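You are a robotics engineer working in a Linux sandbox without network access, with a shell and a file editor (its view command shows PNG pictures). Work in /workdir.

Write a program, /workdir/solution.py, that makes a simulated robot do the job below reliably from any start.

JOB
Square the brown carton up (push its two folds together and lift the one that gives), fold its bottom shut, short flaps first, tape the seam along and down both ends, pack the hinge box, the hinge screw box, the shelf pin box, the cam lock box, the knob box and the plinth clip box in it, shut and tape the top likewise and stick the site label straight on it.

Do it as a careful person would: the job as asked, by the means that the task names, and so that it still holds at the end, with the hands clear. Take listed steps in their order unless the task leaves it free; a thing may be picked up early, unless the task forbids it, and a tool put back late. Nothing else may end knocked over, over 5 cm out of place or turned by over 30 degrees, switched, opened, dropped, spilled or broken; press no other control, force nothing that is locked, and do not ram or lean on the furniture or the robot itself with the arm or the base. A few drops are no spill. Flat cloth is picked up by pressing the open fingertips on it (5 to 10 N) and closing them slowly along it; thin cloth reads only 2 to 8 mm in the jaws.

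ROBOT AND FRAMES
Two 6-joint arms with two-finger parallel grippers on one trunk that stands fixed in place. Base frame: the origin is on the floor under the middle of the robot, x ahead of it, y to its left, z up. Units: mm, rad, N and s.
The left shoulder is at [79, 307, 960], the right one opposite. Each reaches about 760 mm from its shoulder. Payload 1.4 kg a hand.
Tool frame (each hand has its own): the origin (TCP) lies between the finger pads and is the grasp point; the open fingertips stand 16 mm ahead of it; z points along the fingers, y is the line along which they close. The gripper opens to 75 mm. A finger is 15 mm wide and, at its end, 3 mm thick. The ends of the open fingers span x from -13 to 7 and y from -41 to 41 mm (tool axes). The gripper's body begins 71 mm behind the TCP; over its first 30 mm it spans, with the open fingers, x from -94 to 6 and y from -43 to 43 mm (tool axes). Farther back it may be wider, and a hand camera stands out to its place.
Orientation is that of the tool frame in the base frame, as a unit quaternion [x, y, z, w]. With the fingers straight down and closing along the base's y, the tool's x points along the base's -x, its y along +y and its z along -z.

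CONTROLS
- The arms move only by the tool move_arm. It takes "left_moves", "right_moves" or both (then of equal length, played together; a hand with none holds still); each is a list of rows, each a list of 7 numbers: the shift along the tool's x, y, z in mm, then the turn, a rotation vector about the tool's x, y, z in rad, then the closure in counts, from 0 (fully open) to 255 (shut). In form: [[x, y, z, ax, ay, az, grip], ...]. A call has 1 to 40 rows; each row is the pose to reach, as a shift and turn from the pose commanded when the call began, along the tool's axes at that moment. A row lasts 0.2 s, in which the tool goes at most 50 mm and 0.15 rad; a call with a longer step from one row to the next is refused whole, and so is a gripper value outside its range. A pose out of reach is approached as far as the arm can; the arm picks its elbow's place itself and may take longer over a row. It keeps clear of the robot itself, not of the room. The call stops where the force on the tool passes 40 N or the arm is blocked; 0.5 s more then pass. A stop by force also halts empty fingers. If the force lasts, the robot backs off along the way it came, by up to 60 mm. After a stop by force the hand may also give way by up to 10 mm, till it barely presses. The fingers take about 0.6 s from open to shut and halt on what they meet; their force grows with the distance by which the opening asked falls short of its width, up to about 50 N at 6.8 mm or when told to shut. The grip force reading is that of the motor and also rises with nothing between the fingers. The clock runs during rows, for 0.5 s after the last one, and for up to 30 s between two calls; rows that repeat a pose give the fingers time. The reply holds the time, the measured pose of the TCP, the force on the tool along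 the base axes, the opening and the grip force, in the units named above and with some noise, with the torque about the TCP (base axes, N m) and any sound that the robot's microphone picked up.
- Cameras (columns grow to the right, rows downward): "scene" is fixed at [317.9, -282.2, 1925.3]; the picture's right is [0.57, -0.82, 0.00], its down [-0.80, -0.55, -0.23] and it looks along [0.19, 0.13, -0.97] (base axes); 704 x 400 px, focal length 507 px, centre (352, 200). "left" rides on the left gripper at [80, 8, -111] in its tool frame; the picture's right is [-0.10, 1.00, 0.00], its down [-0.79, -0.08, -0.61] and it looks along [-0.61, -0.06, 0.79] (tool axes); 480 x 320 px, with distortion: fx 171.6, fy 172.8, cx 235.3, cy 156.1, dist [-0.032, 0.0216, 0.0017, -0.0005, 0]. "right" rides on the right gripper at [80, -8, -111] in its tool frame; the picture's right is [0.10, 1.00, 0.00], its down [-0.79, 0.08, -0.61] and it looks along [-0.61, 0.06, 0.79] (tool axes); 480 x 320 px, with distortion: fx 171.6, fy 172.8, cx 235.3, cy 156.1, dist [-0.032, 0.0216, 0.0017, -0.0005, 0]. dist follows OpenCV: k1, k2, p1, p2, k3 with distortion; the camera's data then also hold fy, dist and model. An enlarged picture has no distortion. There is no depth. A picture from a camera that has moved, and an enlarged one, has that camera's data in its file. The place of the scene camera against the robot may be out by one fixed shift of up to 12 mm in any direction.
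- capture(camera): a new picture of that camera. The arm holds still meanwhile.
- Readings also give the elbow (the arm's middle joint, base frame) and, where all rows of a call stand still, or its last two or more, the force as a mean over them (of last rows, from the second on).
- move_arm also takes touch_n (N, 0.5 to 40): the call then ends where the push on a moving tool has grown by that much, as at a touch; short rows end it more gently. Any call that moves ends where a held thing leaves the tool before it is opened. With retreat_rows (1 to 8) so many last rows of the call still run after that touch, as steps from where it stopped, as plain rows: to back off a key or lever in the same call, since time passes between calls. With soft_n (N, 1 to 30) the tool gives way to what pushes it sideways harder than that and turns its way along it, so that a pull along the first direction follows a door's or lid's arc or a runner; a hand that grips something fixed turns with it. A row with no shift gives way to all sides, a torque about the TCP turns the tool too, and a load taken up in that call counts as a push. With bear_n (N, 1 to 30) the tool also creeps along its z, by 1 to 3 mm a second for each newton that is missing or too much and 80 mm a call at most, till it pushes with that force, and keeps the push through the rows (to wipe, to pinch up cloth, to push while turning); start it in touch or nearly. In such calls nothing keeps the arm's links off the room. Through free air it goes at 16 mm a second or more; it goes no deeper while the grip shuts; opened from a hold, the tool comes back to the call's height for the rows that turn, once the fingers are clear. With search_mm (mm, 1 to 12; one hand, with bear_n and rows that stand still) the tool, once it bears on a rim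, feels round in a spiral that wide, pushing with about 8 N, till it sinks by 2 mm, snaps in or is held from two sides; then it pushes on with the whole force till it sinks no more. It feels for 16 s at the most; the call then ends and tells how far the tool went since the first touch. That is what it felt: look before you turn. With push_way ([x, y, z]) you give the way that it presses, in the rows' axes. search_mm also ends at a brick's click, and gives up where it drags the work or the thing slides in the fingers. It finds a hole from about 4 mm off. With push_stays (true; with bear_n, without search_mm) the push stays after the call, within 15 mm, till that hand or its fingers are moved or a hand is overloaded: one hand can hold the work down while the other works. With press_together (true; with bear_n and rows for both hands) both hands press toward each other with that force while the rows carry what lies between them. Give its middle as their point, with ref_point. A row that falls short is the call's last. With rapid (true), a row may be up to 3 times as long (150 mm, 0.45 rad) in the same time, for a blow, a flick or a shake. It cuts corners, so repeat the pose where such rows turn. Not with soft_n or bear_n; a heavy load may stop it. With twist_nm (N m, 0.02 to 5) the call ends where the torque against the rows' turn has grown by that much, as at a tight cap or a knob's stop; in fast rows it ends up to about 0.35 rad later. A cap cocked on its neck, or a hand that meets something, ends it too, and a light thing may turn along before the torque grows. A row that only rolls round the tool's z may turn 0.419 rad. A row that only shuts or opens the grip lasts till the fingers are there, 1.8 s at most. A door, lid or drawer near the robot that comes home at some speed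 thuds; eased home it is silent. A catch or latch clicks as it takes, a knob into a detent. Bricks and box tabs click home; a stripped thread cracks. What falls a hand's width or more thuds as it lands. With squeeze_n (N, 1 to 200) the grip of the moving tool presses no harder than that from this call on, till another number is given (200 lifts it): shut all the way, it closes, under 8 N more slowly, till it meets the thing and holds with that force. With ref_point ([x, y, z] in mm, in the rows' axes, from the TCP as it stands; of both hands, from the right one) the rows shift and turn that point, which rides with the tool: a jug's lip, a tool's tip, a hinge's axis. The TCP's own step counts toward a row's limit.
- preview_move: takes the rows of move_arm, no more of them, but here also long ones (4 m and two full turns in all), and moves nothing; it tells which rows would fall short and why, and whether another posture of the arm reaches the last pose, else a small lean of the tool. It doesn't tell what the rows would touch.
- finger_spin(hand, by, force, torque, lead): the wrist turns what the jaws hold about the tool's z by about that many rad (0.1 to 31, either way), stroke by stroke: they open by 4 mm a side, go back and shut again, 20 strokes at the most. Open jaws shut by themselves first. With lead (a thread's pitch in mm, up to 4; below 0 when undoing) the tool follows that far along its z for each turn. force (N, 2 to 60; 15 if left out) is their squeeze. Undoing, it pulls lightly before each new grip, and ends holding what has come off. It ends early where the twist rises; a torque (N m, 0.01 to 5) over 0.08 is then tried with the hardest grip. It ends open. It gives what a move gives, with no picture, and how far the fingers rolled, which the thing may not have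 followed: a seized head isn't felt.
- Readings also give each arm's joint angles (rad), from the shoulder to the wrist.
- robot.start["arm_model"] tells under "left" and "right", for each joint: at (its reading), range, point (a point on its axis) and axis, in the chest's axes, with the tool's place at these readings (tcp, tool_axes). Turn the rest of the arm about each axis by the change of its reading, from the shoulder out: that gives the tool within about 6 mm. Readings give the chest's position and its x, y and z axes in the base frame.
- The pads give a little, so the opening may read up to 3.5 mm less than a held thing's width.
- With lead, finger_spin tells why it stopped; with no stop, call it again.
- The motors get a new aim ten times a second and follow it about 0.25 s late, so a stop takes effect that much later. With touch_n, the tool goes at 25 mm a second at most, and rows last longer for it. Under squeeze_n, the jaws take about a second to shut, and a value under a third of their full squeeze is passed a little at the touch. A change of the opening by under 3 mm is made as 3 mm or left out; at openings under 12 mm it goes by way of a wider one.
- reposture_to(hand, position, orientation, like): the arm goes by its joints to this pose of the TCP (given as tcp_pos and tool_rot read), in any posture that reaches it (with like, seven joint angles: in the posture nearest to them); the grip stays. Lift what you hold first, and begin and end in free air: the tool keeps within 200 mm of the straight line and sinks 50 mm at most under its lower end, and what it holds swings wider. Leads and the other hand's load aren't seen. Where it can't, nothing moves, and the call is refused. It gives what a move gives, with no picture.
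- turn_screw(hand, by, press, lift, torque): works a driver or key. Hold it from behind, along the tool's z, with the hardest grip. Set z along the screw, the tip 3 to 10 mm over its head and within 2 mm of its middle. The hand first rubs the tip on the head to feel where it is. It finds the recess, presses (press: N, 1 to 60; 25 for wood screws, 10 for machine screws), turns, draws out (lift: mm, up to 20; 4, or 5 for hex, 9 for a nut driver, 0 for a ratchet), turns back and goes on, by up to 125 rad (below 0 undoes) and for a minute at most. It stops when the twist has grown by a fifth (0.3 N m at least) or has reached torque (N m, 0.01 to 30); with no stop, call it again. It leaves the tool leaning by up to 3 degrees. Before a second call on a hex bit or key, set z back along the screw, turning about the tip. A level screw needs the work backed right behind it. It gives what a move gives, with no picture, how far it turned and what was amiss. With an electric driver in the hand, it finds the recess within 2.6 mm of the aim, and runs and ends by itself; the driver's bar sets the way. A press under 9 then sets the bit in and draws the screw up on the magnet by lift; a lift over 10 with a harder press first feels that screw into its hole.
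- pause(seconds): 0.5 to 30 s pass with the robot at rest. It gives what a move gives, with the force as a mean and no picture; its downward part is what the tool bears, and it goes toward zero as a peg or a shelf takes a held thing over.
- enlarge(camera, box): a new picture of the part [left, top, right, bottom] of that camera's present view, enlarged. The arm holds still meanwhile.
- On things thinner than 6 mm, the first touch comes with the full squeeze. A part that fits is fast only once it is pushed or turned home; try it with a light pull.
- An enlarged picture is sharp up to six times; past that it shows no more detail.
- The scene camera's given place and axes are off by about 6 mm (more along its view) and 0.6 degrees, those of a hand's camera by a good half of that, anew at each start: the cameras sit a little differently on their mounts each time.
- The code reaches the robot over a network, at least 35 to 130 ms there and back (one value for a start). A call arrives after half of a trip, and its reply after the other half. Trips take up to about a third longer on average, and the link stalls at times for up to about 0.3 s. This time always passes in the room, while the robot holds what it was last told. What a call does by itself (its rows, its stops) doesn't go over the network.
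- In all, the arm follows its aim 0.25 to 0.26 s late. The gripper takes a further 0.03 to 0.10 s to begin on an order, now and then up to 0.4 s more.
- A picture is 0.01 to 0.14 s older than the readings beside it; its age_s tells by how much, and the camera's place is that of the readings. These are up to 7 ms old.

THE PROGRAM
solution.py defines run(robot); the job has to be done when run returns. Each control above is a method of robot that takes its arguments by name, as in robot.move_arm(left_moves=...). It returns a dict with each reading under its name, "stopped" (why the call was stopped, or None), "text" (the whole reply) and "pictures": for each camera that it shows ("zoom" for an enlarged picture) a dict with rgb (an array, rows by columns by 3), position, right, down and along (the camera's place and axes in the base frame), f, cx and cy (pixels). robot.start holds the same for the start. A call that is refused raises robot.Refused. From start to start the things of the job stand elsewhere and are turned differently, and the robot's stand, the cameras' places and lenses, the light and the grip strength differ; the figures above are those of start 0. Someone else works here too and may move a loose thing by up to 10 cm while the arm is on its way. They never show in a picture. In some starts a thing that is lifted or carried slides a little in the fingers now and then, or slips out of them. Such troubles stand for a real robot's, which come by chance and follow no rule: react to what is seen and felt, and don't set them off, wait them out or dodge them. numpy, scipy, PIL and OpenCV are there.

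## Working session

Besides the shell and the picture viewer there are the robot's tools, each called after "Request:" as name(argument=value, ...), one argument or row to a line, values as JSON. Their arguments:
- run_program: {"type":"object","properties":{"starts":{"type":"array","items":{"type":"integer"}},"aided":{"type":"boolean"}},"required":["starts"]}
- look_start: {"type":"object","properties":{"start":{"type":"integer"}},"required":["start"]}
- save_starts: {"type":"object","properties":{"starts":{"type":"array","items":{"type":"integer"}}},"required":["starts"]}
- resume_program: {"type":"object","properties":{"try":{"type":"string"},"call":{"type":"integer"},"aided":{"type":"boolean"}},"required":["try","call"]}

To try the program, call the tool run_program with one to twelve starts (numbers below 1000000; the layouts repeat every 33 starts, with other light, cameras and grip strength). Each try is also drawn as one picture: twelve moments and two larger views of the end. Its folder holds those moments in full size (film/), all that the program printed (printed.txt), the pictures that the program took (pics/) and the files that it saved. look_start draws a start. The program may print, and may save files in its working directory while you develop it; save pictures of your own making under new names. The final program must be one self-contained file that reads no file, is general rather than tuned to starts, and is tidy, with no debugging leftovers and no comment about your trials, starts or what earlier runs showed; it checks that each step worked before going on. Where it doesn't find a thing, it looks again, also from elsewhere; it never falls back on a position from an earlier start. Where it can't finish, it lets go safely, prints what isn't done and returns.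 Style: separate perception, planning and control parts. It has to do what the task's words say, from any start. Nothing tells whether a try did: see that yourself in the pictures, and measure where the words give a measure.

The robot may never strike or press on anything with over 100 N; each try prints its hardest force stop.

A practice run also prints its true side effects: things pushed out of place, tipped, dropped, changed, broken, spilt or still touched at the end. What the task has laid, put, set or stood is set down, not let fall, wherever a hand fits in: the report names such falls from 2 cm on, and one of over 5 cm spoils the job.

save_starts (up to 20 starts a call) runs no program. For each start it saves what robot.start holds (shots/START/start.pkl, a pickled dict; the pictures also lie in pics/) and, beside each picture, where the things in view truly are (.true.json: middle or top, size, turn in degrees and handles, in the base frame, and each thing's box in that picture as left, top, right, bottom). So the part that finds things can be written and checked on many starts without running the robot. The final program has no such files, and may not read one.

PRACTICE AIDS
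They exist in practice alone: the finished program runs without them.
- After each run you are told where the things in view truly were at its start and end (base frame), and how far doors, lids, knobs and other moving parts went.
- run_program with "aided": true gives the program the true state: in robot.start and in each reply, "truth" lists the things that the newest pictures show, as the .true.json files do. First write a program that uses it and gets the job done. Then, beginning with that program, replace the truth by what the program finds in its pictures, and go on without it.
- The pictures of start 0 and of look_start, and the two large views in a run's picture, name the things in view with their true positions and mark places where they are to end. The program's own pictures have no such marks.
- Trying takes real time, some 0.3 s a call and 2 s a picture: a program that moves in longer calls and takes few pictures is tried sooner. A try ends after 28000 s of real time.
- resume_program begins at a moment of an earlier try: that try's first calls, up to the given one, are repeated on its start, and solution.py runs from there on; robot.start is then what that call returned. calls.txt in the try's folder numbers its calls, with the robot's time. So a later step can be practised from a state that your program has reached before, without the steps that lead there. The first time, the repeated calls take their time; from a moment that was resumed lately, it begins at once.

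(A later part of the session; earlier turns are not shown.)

```bash
cd /workdir/dev && cat g_moves.py
```

```text
# ======================================================================================
# Planning: the manoeuvres (their angles are in degrees)
# ======================================================================================

def sin(degrees):
    return math.sin(degrees * DEG)


def cos(degrees):
    return math.cos(degrees * DEG)


def tilted(point, axis, degrees):
    return Pose(point, turn(axis, degrees * DEG))


class Manoeuvre:
    """The steps of one hand in a frame. Its choices, each listed best first, are made to suit the room."""

    side, choices = "right", {}

    def __init__(self, frame, **given):
        self.frame, self.ease = frame, 0.0
        vars(self).update(given)

    def varied(self, **changes):
        return type(self)(**{**vars(self), **changes})

    def step(self, pose, opening, force=NO_FORCE, part=TIP):
        return Step(self.frame @ pose, opening, self.frame.R @ force, part)

    def load(self):
        return Load()

    def outline(self):
        """Enough of its steps to judge the room that it needs; the first is where it begins."""
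        raise NotImplementedError

    def balls(self, arm):
        """Balls that cover the arm all through its outline."""
        return np.vstack([arm_balls(arm, arm.joints(step.pose), np.vstack([hand_balls(step.opening), self.load().balls]))
                          for step in self.outline()])

    def suited(self, arms, obstacles):
        """The same manoeuvre with its open choices made and its ease rated."""
        free = {name: values for name, values in self.choices.items() if name not in vars(self)}

        def variant(ranks):
            return self.varied(**{name: free[name][rank] for name, rank in zip(free, ranks)})

        def ease_of(ranks):
            trial = variant(ranks)
            return ease(arms[trial.side], trial.outline(), obstacles, trial.load())

        options = itertools.product(*(range(len(values)) for values in free.values()))
        best, found = choose(options, ease_of, lambda ranks: 0.06 * sum(ranks))
        return variant(best).varied(ease=found)


class Glance(Manoeuvre):
    """A hand's camera looks at the origin of the frame from that hand's side of the table."""

    choices = dict(distance=(400, 480, 320, 560), slope=(40, 28, 52, 18), bearing=(65, 45, 85, 25, 105))

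    def outline(self):
        bearing = -self.bearing if self.side == "left" else self.bearing
        camera = facing((0, 0, 0), bearing, self.slope, 90).stepped((0, 0, -self.distance))
        return [self.step(camera @ self.camera.inv(), OPEN)]


class Slide(Manoeuvre):
    """A fingertip on the flat carton that takes it to a goal, together with one of the other hand."""

    choices = dict(pitch=(80, 70, 60), lean=(10, 20), along=(0, -40))

    def at(self, share, up, down=0.0, drag=0.0):
        sign = 1 if self.side == "left" else -1
        frame = self.frame.toward(self.goal, share)
        pose = facing((self.along, 160 * sign, 10 + up), 0, self.pitch, 0, -self.lean * sign, TIP_CORNER)
        way = self.goal @ pose.p - self.frame @ pose.p
        return Step(frame @ pose, SHUT, way * drag / (1 + np.linalg.norm(way)) - EZ * down, TIP_CORNER)

    def outline(self):
        return [self.at(0, 50), self.at(0, 0), self.at(0.5, 0), self.at(1, 0), self.at(1, 50)]


class Anchor(Manoeuvre):
    """The shut left hand on the table beside the left fold; later it shifts the carton and leans clear of it."""

    side, choices = "left", dict(pitch=(85, 75, 65, 55), lean=(22, 32, 42))

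    def at(self, out, up, push=0.0, down=0.0, shifted=0.0, clear=0.0):
        clear = max(clear, np.interp(self.spread, (70, 100), (0, 1)))
        point = (self.along, 125 + out - self.shift * shifted, up)
        pose = facing(point, 0, self.pitch, 0, -self.lean - (45 - self.lean) * clear, TIP_CORNER)
        return self.step(pose, SHUT, vec(0, -push, -down), TIP_CORNER)

    def landing(self):
        return [self.at(5, 10), self.at(4, 4), self.at(0, 3), self.at(0, 0, down=8)]

    def shifting(self):
        return [self.at(0, 0, 2, 2), self.at(0, 5, 3), self.at(0, 5, 3, 0, 0.8, 0.3), self.at(0, 5, 3, 0, 1, 1),
                self.at(0, 0, 2, 5, 1, 1)]

    def leaving(self):
        return [self.at(out, up, shifted=1, clear=1) for out, up in ((0, 0), (8, 20), (60, 75), (150, 130))]

    def outline(self):
        return [self.at(10, 50), self.at(5, 8), self.at(0, 8, shifted=1, clear=1), *self.leaving()[1:]]


class Fork(Manoeuvre):
    """The open right hand on the right fold: one pad pushes it, and the other finger keeps the top wall down."""

    choices = dict(pitch=(88, 80, 72, 64, 56))
    LEAN = 14.0
    PAD_END = vec(7, -OPEN / 2, 16)
    drop = FULL_DROP = OPEN * sin(LEAN)

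    @staticmethod
    def force(spread):
        """Sideways and upward: the push toward the other fold that bends the walls at this angle."""
        torque = np.interp(spread, (30, 45), (560, 450))
        return vec(240 + 170 * cos(spread), -170 * sin(spread)) * torque / (170 * 240 * sin(spread))

    def at(self, y, z, push=0.0, lift=0.0):
        pose = facing((self.along - 7, y, z), 0, self.pitch, 0, self.LEAN, self.PAD_END)
        return self.step(pose, OPEN, vec(0, push, lift), self.PAD_END)

    def on(self, spread, effort=1.0, shifted=0.0, off=0.0, down=0.0):
        push, lift = self.force(spread) * effort
        y = -123 - 170 * cos(spread) + self.drop * min(sin(self.LEAN), cos(spread) / sin(spread)) - self.shift * shifted
        return self.at(y - min(off, 15), 6 + 170 * sin(spread) - self.drop + off, push, lift - down)

    def seated(self, tool, spread):
        """The same manoeuvre for a fingertip that has come to sit this far below the fold."""
        height = (self.frame.inv() @ tool @ self.PAD_END)[2]
        return self.varied(drop=np.clip(6 + 170 * sin(spread) - height, 0, self.FULL_DROP))

    def entry(self):
        if self.spread < Carton.STILL_FLAT / DEG:
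            return [self.at(-306, 60), self.at(-306, 8)]
        return [self.on(self.spread, 0, off=off) for off in (50, 8)]

    def outline(self):
        return [*self.entry(), self.on(max(self.spread, 45)), self.on(75), self.on(75, shifted=1),
                self.on(145, shifted=1), self.on(85, 0, 1, 50)]


class StandUp(Manoeuvre):
    """Hooks the lying carton's upper flap, pinches it, carries the carton to a goal and tips it onto its far end.

    The frame and the goal lie on the edge that it tips over.
    """

    choices = dict(hook=(30, 35, 40, 45), hang=(80, 75, 70, 65), roll=(90, -90))
    LANDING = vec(Carton.HALF_WIDTH - 3, 0, 0)

    def at(self, share, tilt, pitch, opening, slack=0.0, up=0.0, back=0.0):
        edge = self.frame.toward(self.goal, share).moved(EZ * up)
        flap_end = edge @ tilted((0, 0, 0), EY, tilt) @ tilted((-self.length, 0, 174), EY, pitch - tilt)
        return Step(flap_end @ facing((22 - back, 0, slack), 0, 0, self.roll), opening)

    def entry(self):
        return [self.at(0, 0, self.hook, 70, slack, back=back) for slack, back in ((-8, 28), (22, 0))]

    def hooking(self):
        return [self.at(0, self.hook * share, self.hook, opening, slack)
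                for share, opening, slack in ((0.33, 56, 24), (0.66, 42, 18), (1, 26, 10))]

    def pinch(self):
        return self.at(0, self.hook, self.hook, SHUT)

    def carrying(self):
        tilts = {share: self.hook + (self.hang - self.hook) * share for share in (0.1, 0.25, 0.5, 0.75, 1)}
        return [self.at(share, tilt, tilt, SHUT, up=16) for share, tilt in tilts.items()]

    def tipping(self):
        rows = *[(self.hang, SHUT)] * 3, *[(self.hang, 24)] * 4, (82, 36), (85, 50)
        return [self.at(1, tilt, self.hang, opening) for tilt, opening in rows]

    def leaving(self):
        return self.at(1, 85, self.hang, 50, back=60)

    def outline(self):
        return [*self.entry(), self.pinch(), *self.carrying()[2::2], self.tipping()[-1], self.leaving()]


class Drag(Manoeuvre):
    """The right hand pinches the upright near flap and draws the carton to a goal; both frames lie on the crease."""

    choices = dict(pitch=(90, 75, 105, 60), heading=(-90, 90))

    def at(self, share, up, opening):
        return Step(self.frame.toward(self.goal, share) @ facing((0, 0, 62 + up), self.heading, self.pitch), opening)

    def outline(self):
        return [self.at(0, 60, 45), self.at(0, 0, 45), self.at(1, 0, 45), self.at(1, 60, 45)]


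class RightFlap(Manoeuvre):
    """The right hand pinches the right flap, bends it and pushes it down; the frame lies on its crease."""

    choices = dict(pitch=(75, 68, 61))
    REACH = 54.0

    def on(self, angle, lean, opening, reach=REACH, off=2.0, force=NO_FORCE):
        point = (-5, reach * sin(angle) - off * cos(angle), reach * cos(angle) + off * sin(angle))
        tip = vec(0, -max(opening, 4) / 2, 16)
        pose = facing(point, 0, self.pitch, 0, -lean, tip)
        return self.step(pose, opening, force, pose.inv() @ (-5, 0, 0) if opening == SHUT else tip)

    def entry(self):
        return [self.on(0, 0, 50, reach, 25) for reach in (108, self.REACH)]

    def bending(self):
        return [self.on(angle, angle, SHUT, force=-EZ * down) for angle, down in ((10, 6), (25, 6), (40, 5), (52, 3))]

    def pushing(self):
        rows = (54, 52, 12, 2), (54, 52, 25, 3), (54, 52, 40, 4), (54, 52, 50, 5), (65, 30, 50, 7), (80, 10, 50, 8), (104, 0, 50, 8)
        return [self.on(angle, lean, opening, force=vec(0, 0.7 * cos(angle), -sin(angle)) * push)
                for angle, lean, opening, push in rows]

    def leaving(self):
        return [self.on(75, 0, 50), self.on(35, 0, 50, 75), self.on(20, 0, 50, 105)]

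    def outline(self):
        return [*self.entry(), self.bending()[-1], self.pushing()[-1], *self.leaving()]


class LeftFlap(Manoeuvre):
    """The left fingertips fold the left flap, then back its wall; the frame lies on its crease."""

    side, choices = "left", dict(pitch=(42, 35, 28, 21), heading=(-85, -75))
    FOLDING = ((-4, 65, 0, 0), (12, 63, 4, 1), (35, 57, 4.5, 2.5), (55, 42, 3.5, 4), (64, 20, 1.5, 5), (62, 0, 0, 6))

    def at(self, inward, up, push=0.0, down=0.0):
        pitch = np.interp(inward, (35, 60), (min(25, self.pitch), self.pitch))
        return self.step(facing((0, -inward, up), self.heading, pitch), SHUT, vec(0, -push, -down))

    def folding(self):
        """Rows of how far inward and up the fingertips are, and how hard they push inward and down."""
        return [*self.FOLDING, (60, 6 - 60 * sin(self.pitch - 6), -1, 6)]

    def backing(self):
        return [self.at(-30, -15), self.at(-5, -15)]

    def rising(self):
        return [self.at(-18, 0), self.at(-18, 65)]

    def leaving(self):
        return [self.at(60, 20), self.at(40, 50), self.at(-30, 50)]

    def outline(self):
        return [*self.backing(), *self.rising(), *(self.at(*row) for row in self.folding()[2:])]


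class Straddle(Manoeuvre):
    """Astride a short wall, the right hand squeezes its flap so far in that it stays down.

    The frame lies on the crease, and inward is the sign of the way along y into the carton.
    """

    choices = dict(pitch=(80, 73, 66, 59))
    # inward, up, opening, downward force
    SQUEEZING = ((40, 26, 70, 1), (44, 0, 70, 6), (38, -24, 66, 8), (36, -26, 42, 8), (24, -28, 28, 7), (14, -28, 17, 5))
    LEAVING = ((25, -26, 40, 0), (38, -20, 70, 0), (40, 10, 70, 0), (36, 100, 70, 0))

    def at(self, inward, up, opening, down=0.0, push=0.0):
        tip = vec(0, self.inward * opening / 2, 16)
        pose = facing((-8, self.inward * inward, up), 0, self.pitch - max(up, 0) / 7, 0, 18 * self.inward, tip)
        return self.step(pose, opening, vec(0, push, -down), tip)

    def entry(self):
        return [self.at(*row) for row in (self.LEAVING[-1], *self.SQUEEZING[:2])]

    def bracing(self, push=0.0):
        """Holds the flap in, which keeps the walls square, and backs the wall against the other hand."""
        return self.at(42, -22, 52, 8, push)

    def outline(self):
        return [self.at(*row) for row in (self.LEAVING[-1], self.SQUEEZING[2], self.SQUEEZING[-1])]


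class HoldDown(Manoeuvre):
    """The shut right hand, turned along the seam, keeps the right flap down; the frame lies on its crease."""

    choices = dict(slant=(8, 14, 20), pitch=(100, 92, 84))

    def at(self, up, down=0.0):
        pose = tilted((self.slant - 22, 52 - up / 3, up), EY, -self.slant) @ facing((0, 0, 0), -90, self.pitch)
        return self.step(pose, SHUT, -EZ * down)

    def outline(self):
        return [self.at(60), self.at(0, 4), self.at(100)]


class LongFlap(Manoeuvre):
    """The left hand pinches the end of a long flap and creases it; the frame lies on the crease."""

    side, choices = "left", dict(pitch=(12, 20, 4, 28))

    def at(self, angle, opening=SHUT, down=0.0, out=0.0):
        pose = tilted((0, 0, 0), EY, angle * self.inward) @ facing((0, 97 + out, 68), -90, self.pitch)
        return self.step(pose, opening, -EZ * down, NO_FORCE)

    def outline(self):
        return [self.at(self.start, 40, out=60), self.at(self.start, down=10), self.at(80, down=10),
                self.at(self.end, 20, out=60)]


class Clasp(Manoeuvre):
    """The open right hand comes down on the long flaps, one fingertip on each."""

    choices = dict(pitch=(90, 84, 78, 72), roll=(90, -90), along=(-40, -70))

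    def at(self, up, force=0.0, opening=OPEN):
        pose = facing((min(up, 48) / 6, self.along, up + 2), 0, self.pitch - up / 10, self.roll, part=TIP)
        return self.step(pose, opening, -EZ * force)

    def outline(self):
        return [self.at(100), self.at(48), self.at(0, 19, 45)]


class Press(Manoeuvre):
    """The left hand presses both long flaps shut."""

    side = "left"

    def at(self, up, force=0.0):
        return self.step(facing((0, 70, up + 2), -75, 15, part=TIP_CORNER), 45, -EZ * force, TIP_CORNER)

    def outline(self):
        return [self.at(40), self.at(0, 19)]


class Steady(Manoeuvre):
    """Astride the far edge of the shut flaps, the open left hand holds the carton still."""

    side, choices = "left", dict(heading=(-105, -113, -98), pitch=(12, 6, 20))
    CORNER = vec(7, -OPEN / 2, 16)

    def at(self, up, force=0.0):
        pose = facing((64 + min(up, 11), 75, up + 2), self.heading, self.pitch, -60, part=self.CORNER)
        return self.step(pose, OPEN, -EZ * force, self.CORNER)

    def entry(self):
        press = Press(self.frame)
        return [press.at(0, 5), press.at(25), self.step(facing((60, 90, 52), -85, 15, part=TIP_CORNER), OPEN),
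                self.at(60), self.at(10), self.at(0), self.at(0, 18)]

    def outline(self):
        return [self.at(0, 18)]


class Stroke(Manoeuvre):
    """The gun's roller goes up the right wall, along the seam and down the left wall."""

    WALL_PUSH, TOP_PUSH = 5.3, 7.0
    # Rows of the roller's y and z, and the slope at which the handle rises ahead of it.
    RISING = ((-132, -45, 82), (-132, -45, 82), (-132, -33, 82), (-132, -20, 82), (-132, -8, 82))
    FIRST_CORNER = ((-136, 0, 82), (-134, 22, 80), (-110, 22, 76))
    FIRST_HALF = ((-110, 12, 76), (-108, 12, 76), (-85, 12, 74), (-55, 12, 72), (-25, 12, 71), (4, 12, 70))
    SECOND_HALF = ((4, 12, 70), (30, 12, 63), (58, 12, 54), (82, 12, 46), (100, 12, 42), (112, 12, 42))
    LAST_CORNER = ((119, 22, 42), (146, 17, 42), (146, -12, 42))
    SINKING = ((133, -12, 42), (133, -14, 42), (133, -25, 42), (133, -35, 41), (133, -44, 40))
    CUTTING = ((145, -50, 58), (158, -60, 58))
    LEAVING = ((160, -30, 50), (160, 50, 50), (0, 70, 70))

    def load(self):
        return Gun.load(self.grasp.inv())

    def at(self, y, z, slope, force=NO_FORCE, trim=NO_FORCE):
        gun = Pose.aimed(trim + (0, y, z), -EX, (0, -cos(slope), -sin(slope))).stepped(-Gun.ROLLER)
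        return self.step(gun @ self.grasp, SHUT, force, self.grasp.inv() @ Gun.ROLLER)

    def roller(self, tool):
        return self.frame.inv() @ tool @ self.grasp.inv() @ Gun.ROLLER

    def outline(self):
        rows = self.FIRST_CORNER[1], *self.SECOND_HALF[::2], self.LAST_CORNER[1], self.CUTTING[-1]
        return [self.at(-170, -45, 82), self.at(*self.RISING[0], EY * self.WALL_PUSH),
                self.at(*self.SINKING[-1], -EY * self.WALL_PUSH), *(self.at(*row) for row in rows)]


class LayDown(Manoeuvre):
    """A fingertip on an end wall: with one of the other hand it lifts the carton, lets it swing and lays it down.

    The frame and the goal lie on the far edge of the carton's foot.
    """

    choices = dict(pitch=(80, 70, 60, 50, 40), last_pitch=(80, 70, 60, 50), lean=(48, 58, 68))
    PIVOT = vec(-152, 0, 157)

    def at(self, share, tilt, height=None, off=0.0, push=0.0, lift=0.0):
        sign, frame = 1 if self.side == "left" else -1, self.frame.toward(self.goal, share)
        x, _, z = turn(EY, tilt * DEG) @ self.PIVOT
        pitch, corner = self.pitch + (self.last_pitch - self.pitch) * share, vec(7, sign * OPEN / 2, 16)
        pose = facing((x, (124 + off) * sign, height or z), 0, pitch, 0, -sign * self.lean, corner)
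        return Step(frame @ pose, OPEN, frame.R @ (0, -sign * push, lift), corner)

    def lifting(self, push):
        return [self.at(*row, push=push, lift=0.6) for row in ((0.1, 15), (0.4, 25, 222), (0.7, 38, 230), (1, 52, 232))]

    def lowering(self, push):
        return [self.at(1, tilt, push=push) for tilt in (56, 70, 80, 90)] + [self.at(1, 90, push=push, lift=-1)]

    def outline(self):
        return [self.at(0, 0, off=35), self.at(0, 0, push=6), *self.lifting(6)[1::2], self.at(1, 90, push=6),
                self.at(1, 90, off=40)]


class Grasp(Manoeuvre):
    """Takes a thing from its place, which is the frame, or sets it down there."""

    rise = 70.0

    def grasp(self):
        """The tool's pose in the frame of the thing's place."""
        raise NotImplementedError

    def at(self, up, opening):
        return Step((self.frame @ self.grasp()).moved(EZ * up), opening)

    def outline(self):
        return [self.at(up, self.opening) for up in (self.rise, 0)]


class GunCarry(Grasp):
    """By the handle from behind, to lay the gun down at a goal."""

    choices, opening = dict(pitch=(75, 65, 55)), 55.0

    def grasp(self):
        return facing((-62 + 0.4 * (75 - self.pitch), Gun.HANDLE_Y, Gun.MIDDLE_HEIGHT), 0, self.pitch)

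    def outline(self):
        return Grasp.outline(self) + Grasp.outline(self.varied(frame=self.goal))


class GunHold(Grasp):
    """By the handle with the hand turned round, as taping needs it."""

    choices, opening = dict(pitch=(105, 112)), 55.0

    def grasp(self):
        return facing((-45, Gun.HANDLE_Y, Gun.MIDDLE_HEIGHT), 180, self.pitch)


class BoxGrasp(Grasp):
    """By the upper part of a box's long sides; if need be leaning and twisted, so that the box turns to fit."""

    choices = dict(pitch=(84, 72, 96, 60, 108, 48, 39), spare=(20, 12), lean=(0, 15, -15), twist=(0, 20, -20))

    @property
    def opening(self):
        return min(OPEN, self.box.width + self.spare + 0.6 * abs(self.twist) + 0.3 * abs(self.lean))

    def grasp(self):
        point = ((self.pitch - 90) / 3.5, 0, max(self.box.height - 9, 24 + 0.3 * abs(self.lean)))
        return facing(point, self.twist, self.pitch, 0, self.lean)


class Stow(Manoeuvre):
    """Lowers a held box to its slot in the carton, whose place is the frame.

    In the far row the box is set down on its near edge, which keeps the wrist clear of the far flap.
    """

    choices = dict(tilt=(0, 7, 14, 21))

    def at(self, up, opening):
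        x, _, z = self.slot.p
        slot = self.slot.swung(vec(4.5, 0, z), EY, -np.interp(z, (7, 40), (12, 3)) * DEG * (x > 0))
        return self.step(slot.moved(EZ * up) @ self.grasp, opening)

    def above(self, opening):
        place = Pose((-5, 0.7 * self.slot.p[1], 212), turn(EY, -self.tilt * DEG) @ self.slot.R)
        return self.step(place @ self.grasp, opening)

    def outline(self):
        return [self.above(SHUT), self.at(45, SHUT), self.at(0, SHUT)]


class LabelGrasp(Grasp):
    """By the faces of the label's free end, which the fingers bend up by the pitch."""

    choices, opening, rise = dict(pitch=(15, 25, 35, 5, 45)), 26.0, 100.0

    def pinching(self, shift):
        return tilted(Label.PINCH + shift, EY, self.pitch) @ facing((0, 0, 0), self.twist, 0, self.roll, part=TIP_CORNER)

    def grasp(self):
        return self.pinching((0, 0, 0))

    def at(self, up, opening, back=0.0):
        return self.step(self.pinching((-back, 0, up + self.pitch / 4 * (opening == SHUT))), opening)

    def outline(self):
        return [self.at(0, self.opening, 35), self.at(0, self.opening, 8), self.at(self.rise, SHUT)]


class LabelLaying(LabelGrasp):
    """Sets the far end of the hanging label on its place, which is the frame, and lowers the rest."""

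    choices = dict(pitch=(25, 35, 45))

    def reach(self, slope, up=0.0):
        """Where the fingers are, from their place on the flat label, when the label rises to them at this slope."""
        length = Label.FREE_LENGTH - np.interp(slope, (10, 30), (3, 0))
        return vec(Label.FREE_LENGTH - length * cos(slope), 0, length * sin(slope) + up)

    def hover(self):
        return self.reach(Label.droop(self.pitch), 30)

    def lowering(self):
        return [self.step(self.pinching(self.reach(slope)), SHUT) for slope in np.linspace(Label.droop(self.pitch), 10, 5)]

    def leaving(self):
        return [self.step(self.pinching(self.reach(10, up) - EX * back), 12) for back, up in ((0, 0), (32, 0), (45, 30))]

    def outline(self):
        return [self.step(self.pinching(self.hover()), SHUT), *self.leaving()]


class Wipe(Manoeuvre):
    """The back of a left finger smooths the label down, lane by lane; the frame lies on the label."""

    side, choices = "left", dict(pitch=(42, 36), roll=(90, -90))

    def at(self, along, lane, up, force=0.0):
        return self.step(facing((along, lane, up + 2), 0, self.pitch, self.roll, part=TIP), SHUT, -EZ * force)

    def strokes(self):
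        rows = (50, 14, 0), (50, 0, 0), (50, 0, 7), (-53, 0, 7), (-53, 0, 0), (-53, 14, 0)
        return [self.at(along, lane, up, force) for lane in (0, 14, -14, 28, -28) for along, up, force in rows]

    def outline(self):
        return [self.at(50, 0, 35), self.at(50, 28, 0, 7), self.at(50, -28, 0, 7), self.at(-53, -28, 0, 7)]
```

```bash
cd /workdir/dev && cat h_planner.py
```

```text
# ======================================================================================
# Planning: where to do what
# ======================================================================================

class Planner:
    """Suits the manoeuvres to the world and picks the places for them."""

    GOOD = 0.45
    WORK_X, WORK_Y, WORK_YAW = 460.0, -255.0, 22 * DEG

    def __init__(self, arms, world):
        self.arms, self.world = arms, world

    def suit(self, manoeuvre, *touched, balls=None):
        return manoeuvre.suited(self.arms, Obstacles(self.world.blocks(*touched), balls))

    def supposing(self, **things):
        """A planner for the world as it would be with these things changed."""
        world = copy.copy(self.world)
        vars(world).update(things)
        return Planner(self.arms, world)

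    def room_round(self, balls, *touched):
        """The least distance of some balls from what stands on the table."""
        return Obstacles(self.world.blocks(*touched)[1:]).gaps(balls).min()

    def places(self, xs, ys, yaws):
        return [Pose.flat(x, y, self.world.height, yaw) for x, y, yaw in itertools.product(xs, ys, yaws)]

    def squaring(self, *gone):
        """The anchor and the fork that open the carton where it lies, and the ease of it all."""
        carton = self.world.carton
        base = carton.base()

        @functools.cache
        def after_shift(shift):
            swept = np.vstack([carton.opened(spread * DEG, shift).balls() for spread in (75, 145)])
            room = self.room_round(swept, carton, *gone) / 12
            square = carton.opened(math.pi / 2, shift)
            strayed = square.supposed(place=square.place.moved((-10, -30, 0)))
            return room if room < 0 else min(room, self.standing_up(square).ease, self.standing_up(strayed).ease + 0.3)

        @functools.cache
        def suited(kind, shift, along):
            return self.suit(kind(base, shift=shift, along=along, spread=carton.spread / DEG), carton, *gone)

        def ease_of(option):
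            found = min(after_shift(option[0]), ((base @ (option[1], 125, 0))[0] - self.world.edge - 15) / 10)
            for kind in (Anchor, Fork):
                found = found - 1 if found < 0 else min(found, suited(kind, *option).ease)
            return found

        options = itertools.product((0, 25, 50, 75, 100), (0, -18, 18, -32, 32))
        best, found = choose(options, ease_of, lambda option: option[0] / 500 + abs(option[1]) / 300)
        return suited(Anchor, *best), suited(Fork, *best), found

    def making_room(self, good_enough):
        """Where the gun and then the flat carton have to go for the squaring; None for each that may stay."""
        carton, gun = self.world.carton, self.world.gun
        if self.squaring()[2] > good_enough:
            return None, None

        def ease_of(place):
            moved = carton.supposed(place=place)
            if place is carton.place:
                return min(self.GOOD, self.squaring(gun)[2]) / self.GOOD
            found = min(self.room_round(moved.balls(), carton, gun) / 10, (place.p[0] - self.world.edge - 95) / 10)
            found = found if found < 0 else min(found, *(slide.ease for slide in self.sliding(place, gun)))
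            found = found if found < 0 else min(found, self.supposing(carton=moved).squaring(gun)[2])
            return min(self.GOOD, found) / self.GOOD

        x, y, _ = carton.place.p
        places = self.places(x + vec(0, -35, 35, -70, 70, 100), y + vec(0, -25, -50, 25, 50),
                             {carton.place.yaw, np.clip(carton.place.yaw, -3 * DEG, 8 * DEG)})
        place, _ = choose([carton.place, *places], ease_of,
                          lambda place: 0.1 * (place is not carton.place) + carton.place.gap(place)[0] / 500)
        later = self.supposing(carton=carton.supposed(place=place))
        blocked = later.squaring()[2] < 0.8 * min(self.GOOD, later.squaring(gun)[2])
        blocked |= place is not carton.place and Obstacles(gun.blocks()).gaps(later.world.carton.balls()).min() < 8
        return self.gun_aside(later) if blocked else None, None if place is carton.place else place

    def sliding(self, goal, *gone):
        carton = self.world.carton
        return [self.suit(Slide(carton.place, goal=goal, side=side), carton, *gone) for side in SIDES]

    def carrying_gun(self, goal):
        """The manoeuvre that lays the gun down at a goal; its ease takes in the room that the gun has there."""
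        gun = self.world.gun
        balls = gun.load(goal).balls
        room = min(self.room_round(balls, gun) / 15, (balls[:, 0].min() - self.world.edge + 25) / 20)
        if room < 0:
            return GunCarry(gun.place, ease=room - 1)
        carry = self.suit(GunCarry(gun.place, goal=goal), gun)
        return carry.varied(ease=min(room, carry.ease))

    def gun_aside(self, later):
        gun = self.world.gun

        def ease_of(place):
            moved = gun.supposed(place=place)
            found = min(self.carrying_gun(place).ease, later.room_round(gun.load(place).balls, gun) / 15)
            found = found if found < 0 else min(found, later.supposing(gun=moved).squaring()[2])
            return min(self.GOOD, found) / self.GOOD

        x, y, _ = gun.place.p
        places = self.places(x + vec(0, -50, 40, -100), y - vec(30, 60, 90, 120), vec(15, 0, -15) * DEG)
        return choose(places, ease_of, lambda place: np.dot(gun.place.gap(place), (1 / 500, 0.2)))[0]

    def holding_gun(self, place):
        return self.suit(GunHold(place), self.world.gun)

    def gun_parking(self):
        """Where to lay the gun so that it can be taken for taping and is out of the carton's way."""
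        world = self.world
        carton = Obstacles(world.carton.blocks())

        def ease_of(place):
            found = min(1, (carton.gaps(Gun.load(place).balls).min() - 30) / 30)
            for manoeuvre in (self.holding_gun, self.carrying_gun):
                found = found - 1 if found < 0 else min(found, manoeuvre(place).ease)
            return found

        places = self.places(range(380, 501, 30), range(-490, -611, -30), vec(35, 45, 55, 65) * DEG)
        return choose(places, ease_of, lambda place: math.dist(place.p[:2], (410, -550)) / 400)[0]

    def gun_return(self):
        """Where to put the gun back: as it was found, or as near to that as the hand has room for."""
        home = self.world.gun.home
        places = self.places(*home.p[:2, None] + vec(0, -18, 18), home.yaw + vec(0, 12, -12) * DEG)
        return choose(places, lambda place: min(1, self.carrying_gun(place).ease / self.GOOD),
                      lambda place: np.dot(home.gap(place), (0.01, 1)))[0]

    def work_place(self):
        """Where to stand the carton: near the place that suits both arms best, and clear of everything."""
        world = self.world
        standing = world.carton.supposed(lying=False, spread=math.pi / 2, place=Pose()).balls()
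        obstacles = Obstacles(world.blocks(world.carton)[1:] + world.gun.supposed(place=world.gun.home).blocks())

        def ease_of(place):
            return min(1, obstacles.gaps(placed(place, standing)).min() / 30, (place.p[0] - world.edge - 100) / 20)

        places = self.places(self.WORK_X + np.arange(-45, 31, 15), self.WORK_Y + np.arange(-45, 46, 15), [self.WORK_YAW])
        return choose(places, ease_of, lambda place: math.dist(place.p[:2], (self.WORK_X, self.WORK_Y)) / 100)[0]

    def standing_up(self, carton):
        edge = carton.place.stepped((carton.depth(), -85 * math.cos(carton.spread), 0))
        length = carton.depth() + Carton.HALF_HEIGHT + Carton.FLAP
        goal = self.work_place().stepped(-StandUp.LANDING)
        return self.suit(StandUp(edge, goal=goal, length=length), carton)

    def dragging(self):
        """The manoeuvre that takes the standing carton to its work place; None if it is near enough."""
        carton, goal = self.world.carton, self.work_place()
        shift, angle = carton.place.gap(goal)
        if shift < 18 and angle < 3.5 * DEG:
            return None
        return self.suit(Drag(carton.crease(Carton.NEAR), goal=carton.supposed(place=goal).crease(Carton.NEAR)), carton)

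    def laying_down(self):
        """For both hands, the manoeuvre that lays the carton down with its open end toward the robot."""
        world, carton = self.world, self.world.carton
        foot = carton.place.stepped((Carton.HALF_WIDTH, 0, 0))

        @functools.cache
        def suited(goal, side):
            return self.suit(LayDown(foot, goal=goal, side=side), carton)

        def ease_of(goal):
            laid = carton.laid_down(goal)
            found = min(1, self.room_round(laid.balls(), carton) / 40, (laid.corners()[:, 0].min() - world.edge - 5) / 20)
            for side in SIDES:
                found = found - 1 if found < 0 else min(found, suited(goal, side).ease)
            return found if found < 0 else min(found, self.standing_up(laid).ease)

        goals = self.places(range(290, 441, 25), range(-200, -291, -30), vec(5, 14) * DEG)
        best, _ = choose(goals, ease_of, lambda goal: math.dist(goal.p[:2], (365, -245)) / 400)
        return [suited(best, side) for side in SIDES]

    def taking_box(self, box, sides=("right",), **given):
        options = [self.suit(BoxGrasp(end, box=box, side=side, **given), box) for side in sides for end in box.ends()]
        return max(options, key=lambda grasp: grasp.ease - (abs(grasp.pitch - 84) / 4 + abs(grasp.lean) + abs(grasp.twist)) / 100)

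    def fetching(self, box, pitch):
        """The grasps that bring a box into the right hand at this pitch: that one alone, or by way of another place."""
        plain = dict(lean=0, twist=0)
        direct = self.taking_box(box, pitch=pitch, **plain)
        if direct.ease > self.GOOD:
            return [direct]
        first = self.taking_box(box, SIDES)

        def laying(goal):
            return self.suit(first.varied(frame=goal, **plain), box)

        def ease_of(goal):
            found = min(1, self.room_round(box.load(goal).balls, box) / 30, (goal.p[0] - self.world.edge - 45) / 15)
            found = found - 2 if found < 0 else min(found, laying(goal).ease)
            return found - 1 if found < 0 else min(found, self.taking_box(box.supposed(place=goal), pitch=pitch, **plain).ease)

        yaws = vec(0, -25, 25, -55, 55, -85, 85) * DEG
        goals = self.places(range(270, 541, 30), range(-90, 211, 30), yaws) + self.places(*box.place.p[:2, None], yaws)
        goal, found = choose(goals, ease_of, lambda goal: math.dist(goal.p[:2], (380, 0)) / 500 + abs(goal.yaw) / 10)
        return [direct] if direct.ease > min(first.ease, found) else [first, laying(goal).varied(ease=found)]

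    def next_box(self):
        """The grasps for the first of the loose boxes that the hands have room to fetch."""
        pitch, plans = 55 if len(self.world.carton.contents) < 2 else 84, []
        for box in self.world.loose_boxes():
            plans.append(self.fetching(box, pitch))
            if min(grasp.ease for grasp in plans[-1]) > 0.2:
                break
        return max(plans, key=lambda plan: min(grasp.ease for grasp in plan))

    def slot(self, box):
        """Where the next box goes in the carton: two rows from the right wall on, then on top of these.

        The left end stays empty, so that its flap can be bent far enough in.
        """
        contents = self.world.carton.contents
        row, side = contents[len(contents) % 2::2], 1 if len(contents) % 2 else -1
        if len(row) < 2:
            y, z = sum(each.length + 3 for each in row) + box.length / 2 - 111, 7
        else:
            y, z = -14, 6 + max(each.height for each in row)
        return Pose.flat(side * (box.width / 2 + 4.5), y, z, -math.pi / 2)

    def stowing(self, grasp):
        carton = self.world.carton
        return self.suit(Stow(carton.place, slot=self.slot(grasp.box), grasp=grasp.grasp()), carton)

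    def labelling(self):
        """How to take the label, and how to lay it along the seam on the near half of the carton's top."""
        world = self.world
        close_work = self.supposing(carton=world.carton.supposed(place=world.carton.place.moved(-6 * EZ)))

        @functools.cache
        def suited(side, twist, roll, way):
            place = world.carton.top() @ Pose.flat(-42, 0, 2 - Label.HEIGHT, way * DEG)
            hold = dict(side=side, twist=twist, roll=roll)
            grasp = self.suit(LabelGrasp(world.label.place, **hold), world.label)
            return grasp, close_work.suit(LabelLaying(place, **hold))

        options = [("left", 0, 90, -90), ("left", 0, -90, -90), ("left", -15, 90, -90), ("left", -30, 90, -90),
                   ("right", -45, 90, 90), ("right", -60, 90, 90), ("right", -30, 90, 90), ("right", 0, -90, -90)]
        best, _ = choose(options, lambda option: min(each.ease for each in suited(*option)),
                         lambda option: 0.04 * options.index(option))
        return suited(*best)

    def wiping(self):
        label, carton = self.world.label, self.world.carton
        return self.suit(Wipe(Pose.flat(*label.place.p[:2], carton.top().p[2] + 2, carton.place.yaw - math.pi / 2)), carton)
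```

```bash
cd /workdir/dev && cat e_things.py
```

```text
# ======================================================================================
# Perception: the things of the job
# ======================================================================================

TABLE_HEIGHT = 740.0


class Thing:
    """Something on the table. Its place is a level frame on the table, or None while unknown."""

    colours = ()
    spacing, grid, enough = 4.0, 3.0, 0.45
    turns = np.arange(-48, 49, 8) * DEG
    loose, taken_from, agreement, other_states = True, None, 0.0, ()

    def __init__(self, name, solids=()):
        self.name, self.shape, self.place = name, list(solids), None

    @property
    def home(self):
        return self.taken_from or self.place

    def solids(self):
        """Convex solids, as corners in the frame of its place, that make up what is seen of it."""
        return self.shape

    def corners(self):
        return self.place @ np.vstack(self.solids())

    def blocks(self):
        corners = np.vstack(self.solids())
        return [Block(self.place, corners.min(0), corners.max(0))]

    def supposed(self, **changes):
        """A copy of it as it would be after these changes."""
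        twin = copy.copy(self)
        vars(twin).update(changes)
        return twin

    def evidence(self, view):
        return view.likeness(*self.colours)

    def fit(self, sights, frame):
        def solids_of(values):
            return [Pose.flat(*values[:2], frame.p[2], values[2]) @ solid for solid in self.solids()]
        return fit_shape(sights, solids_of, (*frame.p[:2], frame.yaw), (30, 30, 0.5), spacing=self.spacing)

    def adopt(self, values, height):
        self.place = Pose.flat(*values[:2], height, values[2])

    def sights(self, views):
        return [(view, self.evidence(view)) for view in views]

    def spot(self, views, centre, half, yaws):
        """Search a wide part of the table and take the best match as its rough place; False if there is none."""
        score, place = search_shape(self.sights(views), self.solids(), centre, half, yaws, 1.5 * self.grid)[0]
        self.place = place if score > 0.0 else None
        self.last = round(score, 2)  # dev
        return self.place is not None

    def locate(self, views, centre, half, yaws):
        """Search the views round a point of the table; True if it was clearly made out there."""
        sights = self.sights(views)
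        found = search_shape(sights, self.solids(), centre, half, yaws, self.grid)
        fits = [self.fit(sights, frame) for score, frame in found[:3] if score > 0.05]
        last = [round(float(x), 2) for x in (found[0][0], *[fit.agreement for fit in fits])]; was = self.place  # dev
        fits = [fit for fit in fits if fit.agreement > self.enough and fit.spread[:2].max() < 2.0]
        if fits:
            best = max(fits, key=lambda fit: fit.agreement)
            self.agreement = best.agreement
            self.adopt(best.values, centre[2])
        seen(self, was, views, last, fits)  # dev
        return bool(fits)


class Box(Thing):
    """A small printed box with rounded edges; x lies along its length."""

    KINDS = (("hinge box", "blue", (78, 52, 36)), ("hinge screw box", "red", (70, 46, 32)),
             ("shelf pin box", "yellow", (62, 42, 28)), ("cam lock box", "green", (74, 50, 34)),
             ("knob box", "black", (76, 46, 38)), ("plinth clip box", "orange", (68, 44, 34)))
    WEIGHT, SQUEEZE = 1.0, 16.0
    turns = np.arange(-90, 90, 15) * DEG

    def __init__(self, name, colour, size):
        super().__init__(name, [cuboid((-0.5,) * 3, (0.5,) * 3) * np.subtract(size, 1.5) + EZ * size[2] / 2])
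        self.lookalikes = []
        self.colours, (self.length, self.width, self.height) = (colour,), size

    def evidence(self, view):
        """Its colour, with the gaps that its print leaves filled."""
        colour = super().evidence(view)
        for corners in self.lookalikes:
            fill_hull(colour, view.project(corners), 0.0)
        filled = np.zeros_like(colour)
        for outline in cv2.findContours((colour > 0.6).astype(np.uint8), cv2.RETR_EXTERNAL, cv2.CHAIN_APPROX_SIMPLE)[0]:
            middle, radius = cv2.minEnclosingCircle(outline)
            if radius * view.mm_per_pixel(view.at_height(middle, TABLE_HEIGHT + 30)) < 70:
                fill_hull(filled, outline[:, 0], 0.8)
        return np.maximum(colour, filled)

    def ends(self):
        """Its place, and the same turned end for end."""
        return self.place, self.place @ Pose.flat(0, 0, 0, math.pi)

    def load(self, place):
        """The box as the load of a hand in whose tool frame it has this place."""
        radius = self.height / 2 + 3
        centres = np.array(list(itertools.product((-1, 0, 1), (-1, 1), [0]))) * (vec(self.length, self.width, 0) / 2 - 14)
        return Load(placed(place, balls_at(centres + EZ * self.height / 2, radius)), self.WEIGHT, place @ (EZ * self.height / 2))

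    def missing_from(self, view):
        """True if its place is open to view and it isn't there."""
        pixels = view.project(plane_grid(self.place.moved(EZ * self.height), (self.length / 2.5, self.width / 2.5), 4))
        seen = sample(view.hidden, pixels, 1.0) < 0.5
        return seen.mean() > 0.3 and sample(self.evidence(view), pixels)[seen].mean() < 0.45


class Carton(Thing):
    """The carton. In its own frame y runs along the seam and z toward the end being worked on.

    While it lies, that end faces the robot. Its spread is the angle between its walls, and its
    flaps are the angles of the left, right, near and far flap of that end.
    """

    HALF_LENGTH, HALF_WIDTH, HALF_HEIGHT, FLAP = 122.0, 87.0, 51.0, 85.0
    LEFT, RIGHT, NEAR, FAR = range(4)
    STILL_FLAT = 10 * DEG
    contents = ()
    colours = ("brown",)
    spacing, grid = 8.0, 5.0

    def __init__(self):
        super().__init__("carton")
        self.lying, self.other_end_shut = True, False
        self.spread, self.flaps = 2 * DEG, np.zeros(4)
        self.doubt = np.full(5, 0.01)

    def depth(self):
        """From the middle of its walls to its other end."""
        return self.HALF_HEIGHT + (2 if self.other_end_shut else self.FLAP)

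    def middle(self):
        """Its own frame, in that of its place."""
        if self.lying:
            return Pose((0, 0, 4 + 85 * math.sin(self.spread)), turn(EY, -math.pi / 2))
        return Pose((0, 0, self.depth()))

    def base(self):
        """While it lies: the frame under the middle of the wall that rests on the table."""
        return self.place.stepped((0, 85 * math.cos(self.spread), 0))

    def opened(self, spread, shift):
        """While it lies: how it would be with another spread, and shifted to the right."""
        return self.supposed(spread=spread, place=self.base().stepped((0, -shift - 85 * math.cos(spread), 0)))

    def laid_down(self, edge):
        """How it would lie with its shut end away from the robot and the end of its lowest flap at this frame."""
        return self.supposed(lying=True, other_end_shut=True, spread=math.pi - self.spread, flaps=np.zeros(4),
                             place=edge.stepped((self.FLAP + self.HALF_HEIGHT, 0, 0)))

    def top(self):
        """While it stands: the frame at the middle of the long flaps' creases."""
        return self.place.stepped((0, 0, self.depth() + self.HALF_HEIGHT))

    def crease(self, flap):
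        """While it stands: the frame at the middle of a flap's crease, turned like its wall."""
        across, along = self.spans()
        x, y, _ = (along, -along, -across, across)[flap]
        short = flap in (self.LEFT, self.RIGHT)
        return self.top() @ Pose.flat(x, y, -4 * short, (self.spread - math.pi / 2) * short)

    def taped_faces(self):
        """For the top and each end wall: a frame on the line that the tape has to cover, and half its length."""
        ends = {side: (self.top() @ Pose.aimed((0, sign * self.HALF_LENGTH, -19), sign * EY, EX), 13)
                for side, sign in zip(SIDES, (1, -1))}
        return {"top": (self.top(), 112), **ends}

    def spans(self):
        """From its middle to the far wall and to the left wall."""
        sine = math.sin(self.spread)
        return vec(2 + 84 * sine, -85 * math.cos(self.spread), 0), EY * (120 + sine)

    def panels(self):
        """Each wall with its two flaps: their frames in that of its place, and two corners of each."""
        across, along = self.spans()
        for centre, half, height, flap in zip((along, -along, -across, across), (across, -across, along, -along),
                                              (47, 47, 51, 51), self.flaps):
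            wall, width = self.middle() @ Pose.aimed(centre, EZ, half), np.linalg.norm(half)
            leaf = (3 - width, -2, 0), (width - 3, 2, self.FLAP)
            yield wall, (-width, -2, -height), (width, 2, height)
            yield wall @ Pose((0, 0, height), turn(EX, flap)), *leaf
            yield wall @ Pose((0, 0, -height), turn(EX, math.pi / (1 + self.other_end_shut))), *leaf

    def solids(self):
        return [frame @ cuboid(low, high) for frame, low, high in self.panels()]

    def blocks(self):
        """Its panels; till it is shut, also its flaps where they would be had they sprung up again."""
        panels = list(self.panels())
        if self.flaps.min() < 80 * DEG and self.flaps.max() > 20 * DEG:
            panels += list(self.supposed(flaps=np.zeros(4)).panels())[1::3]
        return [Block(self.place @ frame, low, high) for frame, low, high in panels]

    def screens(self, eye, point):
        """The corners of each panel that may hide a point from an eye."""
        frames = [(self.place @ frame, cuboid(low, high)) for frame, low, high in self.panels()]
        return [frame @ corners for frame, corners in frames if np.prod((frame.inv() @ [eye, point])[:, 1]) < 0]

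    def balls(self):
        """Small balls all over its board, in the base frame."""
        grids = [self.place @ frame @ list(itertools.product(np.linspace(low[0], high[0], 7), [0], np.linspace(low[2], high[2], 3)))
                 for frame, low, high in self.panels()]
        return balls_at(np.vstack(grids), 3.0)

    def fit(self, sights, frame):
        def solids_of(values):
            place = Pose.flat(*values[:2], frame.p[2], values[2])
            return [place @ solid for solid in self.supposed(spread=values[3], flaps=values[4:]).solids()]
        return fit_shape(sights, solids_of, (*frame.p[:2], frame.yaw, self.spread, *self.flaps),
                         (30, 30, 0.3, *self.doubt), (20, 12, 6, 3), self.spacing)

    def adopt(self, values, height):
        super().adopt(values, height)
        self.spread, self.flaps = values[3], values[4:]


class Gun(Thing):
    """The tape gun, lying on its side; x runs from its handle to its head."""

    MIDDLE_HEIGHT, HANDLE_Y = 30.0, -20.0
    ROLL, ROLL_RADIUS, ROLLER = vec(31.5, 5, 30), 53.0, vec(136, -55.5, 30)
    WEIGHT, BALANCE, SQUEEZE = 4.6, vec(10, 0, 30), 200.0
    width = 22.0
    colours = ("scarlet", "amber")
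    spacing, grid = 6.0, 4.0

    def __init__(self):
        roll = np.vstack([ring(self.ROLL_RADIUS, 24) + self.ROLL + EZ * z for z in (-24, 24.5)])
        super().__init__("tape gun", [roll, cuboid((-156, -31, 18), (-31, -9, 45))])

    @classmethod
    def load(cls, place):
        """The gun as the load of a hand in whose tool frame it has this place."""
        balls = [balls_at(ring(26, 6) + cls.ROLL, 33), balls_at([cls.ROLLER + EZ * z for z in (-16, 0, 16)], 14),
                 [(100, -35, 22, 20)], balls_at([(x, cls.HANDLE_Y, 30) for x in range(-50, -150, -30)], 18)]
        return Load(placed(place, np.vstack(balls)), cls.WEIGHT, place @ cls.BALANCE)

    def blocks(self):
        return [Block(self.place, (-158, -32, 0), (-20, 0, 46)), Block(self.place, (-20, -45, 0), (82, 57, 58)),
                Block(self.place, (80, -70, 0), (150, -20, 58))]


class Label(Thing):
    """The site label on its feeder; x runs along it, away from its free end."""

    LENGTH, WIDTH, HEIGHT = 114.0, 76.0, 75.0
    FEEDER = (-34, -61, 0), (86, 61, 75)
    PINCH, FREE_LENGTH, SQUEEZE = vec(-39, 0, 75), 94.0, 25.0
    width, enough = 0.5, 0.5

    def __init__(self):
        super().__init__("site label", [cuboid((-57, -38, self.HEIGHT), (57, 38, self.HEIGHT + 0.3))])

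    def evidence(self, view):
        """White paper, with its print filled in."""
        red, blue, light = view.tone
        paper = ramp(light, -0.45, 0.15) * ramp(np.hypot(red, blue), 0.25, 0.15)
        size = 2 * round(3.0 / view.mm_per_pixel(view.at_height(view.size / 2, 800))) + 1
        return cv2.morphologyEx(paper.astype(np.float32), cv2.MORPH_CLOSE, np.ones((min(size, 21),) * 2, np.uint8))

    def blocks(self):
        return [Block(self.place, (-57, -38, 70), (0, 38, 76))]

    @staticmethod
    def droop(pitch):
        """The slope (degrees) at which it hangs from fingers of this pitch."""
        return pitch + 14 * math.cos(pitch * DEG)

    def hanging(self, place, pitch):
        """How it looks when it hangs from the fingers."""
        slope = Pose(self.PINCH, turn(EY, self.droop(pitch) * DEG))
        return self.supposed(place=place, shape=[slope @ cuboid((-17, -38, 0), (self.FREE_LENGTH, 38, 0.3))])

    def load(self, place):
        """The label as the load of a hand in whose tool frame it has this place."""
        centres = [self.PINCH + (x, y, -x / 2) for x in (20, 60) for y in (-20, 20)]
        return Load(placed(place, balls_at(centres, 28)), 0.01)


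class Card(Thing):
    """The leaning instruction card, known by its brown drawings; x points to its back."""

    LEAN = Pose((0, 0, 0), turn(EY, 27 * DEG))
    DRAWINGS = ((148, 226), (49, 234), (-52, 237), (-151, 239), (148, 142), (49, 145), (-52, 135), (100, 53), (-102, 49))
    grid = 4.0

    def __init__(self):
        disc = Pose.aimed((0, 0, 0), EX, EY) @ ring(28)
        super().__init__("instruction card", [self.LEAN @ (disc + (0, y, z)) for y, z in self.DRAWINGS])

    def evidence(self, view):
        red, blue, _ = view.tone
        return (ramp(red, 0.02, 0.06) * ramp(blue, -0.03, -0.09)).astype(np.float32)

    def blocks(self):
        return [Block(self.place @ self.LEAN, (-5, -215, 0), (60, 215, 302))]


def taped_share(view, face, half_length):
    """The share of a face's middle line that differs from the board on both sides of it; None if it isn't seen."""
    pixels = view.project(plane_grid(face, (50, half_length), 2))
    seen = sample(view.hidden, pixels, 1.0).max(1) < 0.5
    tone = np.array([sample(part.astype(np.float32), pixels) for part in view.tone])[:, seen]
    middle, *sides = (tone[..., band].mean(-1) for band in (slice(21, 30), slice(0, 6), slice(45, 51)))
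    contrast = np.min([np.linalg.norm(middle - side, axis=0) for side in sides], 0)
    if seen.any(): log('   tape', view.camera, round(seen.mean(), 2), I(100 * np.percentile(contrast, (0, 20, 50, 100))))  # dev
    return np.mean(contrast > 0.1) if seen.mean() > 0.6 else None


def table_colour(views, height):
    """The colour of the table: the commonest light grey where the work lies."""
    colours = []
    for view in views:
        pixels = view.project(plane_grid(Pose((500, -170, height)), (130, 420), 6))
        colours.append(sample(view.rgb, pixels)[sample(view.hidden, pixels, 1.0) < 0.1].astype(float))
    colours = np.vstack(colours)
    return np.median(colours[(np.ptp(colours, axis=1) < 0.27 * colours.max(1)) & (colours.max(1) > 60)], 0)


def table_edge(views, height, things):
    """The x of the table's near edge: the line, near the nearest thing, at which plain table ends in most views."""
    nearest = min(thing.corners()[:, 0].min() + 35 * isinstance(thing, Carton) for thing in things)
    points = plane_grid(Pose((nearest - 45, -150, height)), (55, 450), 2)
    steps = np.zeros(points.shape[1])
    for view in views:
        pixels, hidden = view.project(points), view.hidden.copy()
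        for thing in things:
            fill_hull(hidden, view.project(thing.corners()))
        red, blue, light = tone = np.array([sample(part.astype(np.float32), pixels) for part in view.tone])
        plain = ndimage.minimum_filter1d(sample(hidden, pixels, 1.0) < 0.1, 9, axis=1)
        plain &= np.roll((np.hypot(red, blue) < 0.08) & (np.abs(light) < 0.4), -5, axis=1)
        change = np.sum(np.clip(ndimage.gaussian_filter1d(tone, 1.0, axis=2, order=1), -0.03, 0.03) * plain, 1)
        steps += np.sqrt(np.linalg.norm(change, axis=0))
    return points[0, np.argmax(steps), 0]


class World:
    """What is known of the table and the things on it."""

    STAND = (Block(Pose(), (-70, -410, 800), (170, 410, 892)), Block(Pose(), (-70, -35, 800), (0, 35, 1800)),
             Block(Pose(), (5, 245, 870), (115, 355, 990)), Block(Pose(), (5, -355, 870), (115, -245, 990)))

    def __init__(self):
        self.height, self.edge = TABLE_HEIGHT, 170.0
        self.carton, self.gun, self.label, self.card = Carton(), Gun(), Label(), Card()
        self.boxes = [Box(*kind) for kind in Box.KINDS]
        self.surveyed = False

    def things(self):
        things = (self.carton, self.gun, self.label, self.card, *self.boxes)
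        return [thing for thing in things if thing.place and thing.loose]

    def loose_boxes(self):
        return [box for box in self.boxes if box.loose]

    def blocks(self, *without):
        """Everything that the arms have to keep clear of; before the survey, all that might be there."""
        table, names = Pose((0, 0, self.height)), [thing.name for thing in without]
        blocks = [Block(table, (170, -1100, -60), (1100, 700, 0 if self.surveyed else 95)), *self.STAND]
        if self.label.place:
            blocks += [Block(self.label.home, *Label.FEEDER)]
        if not self.card.place:
            blocks += [Block(table, (580, -600, 0), (1000, 150, 280))]
        return blocks + [block for thing in self.things() if thing.name not in names for block in thing.blocks()]
```

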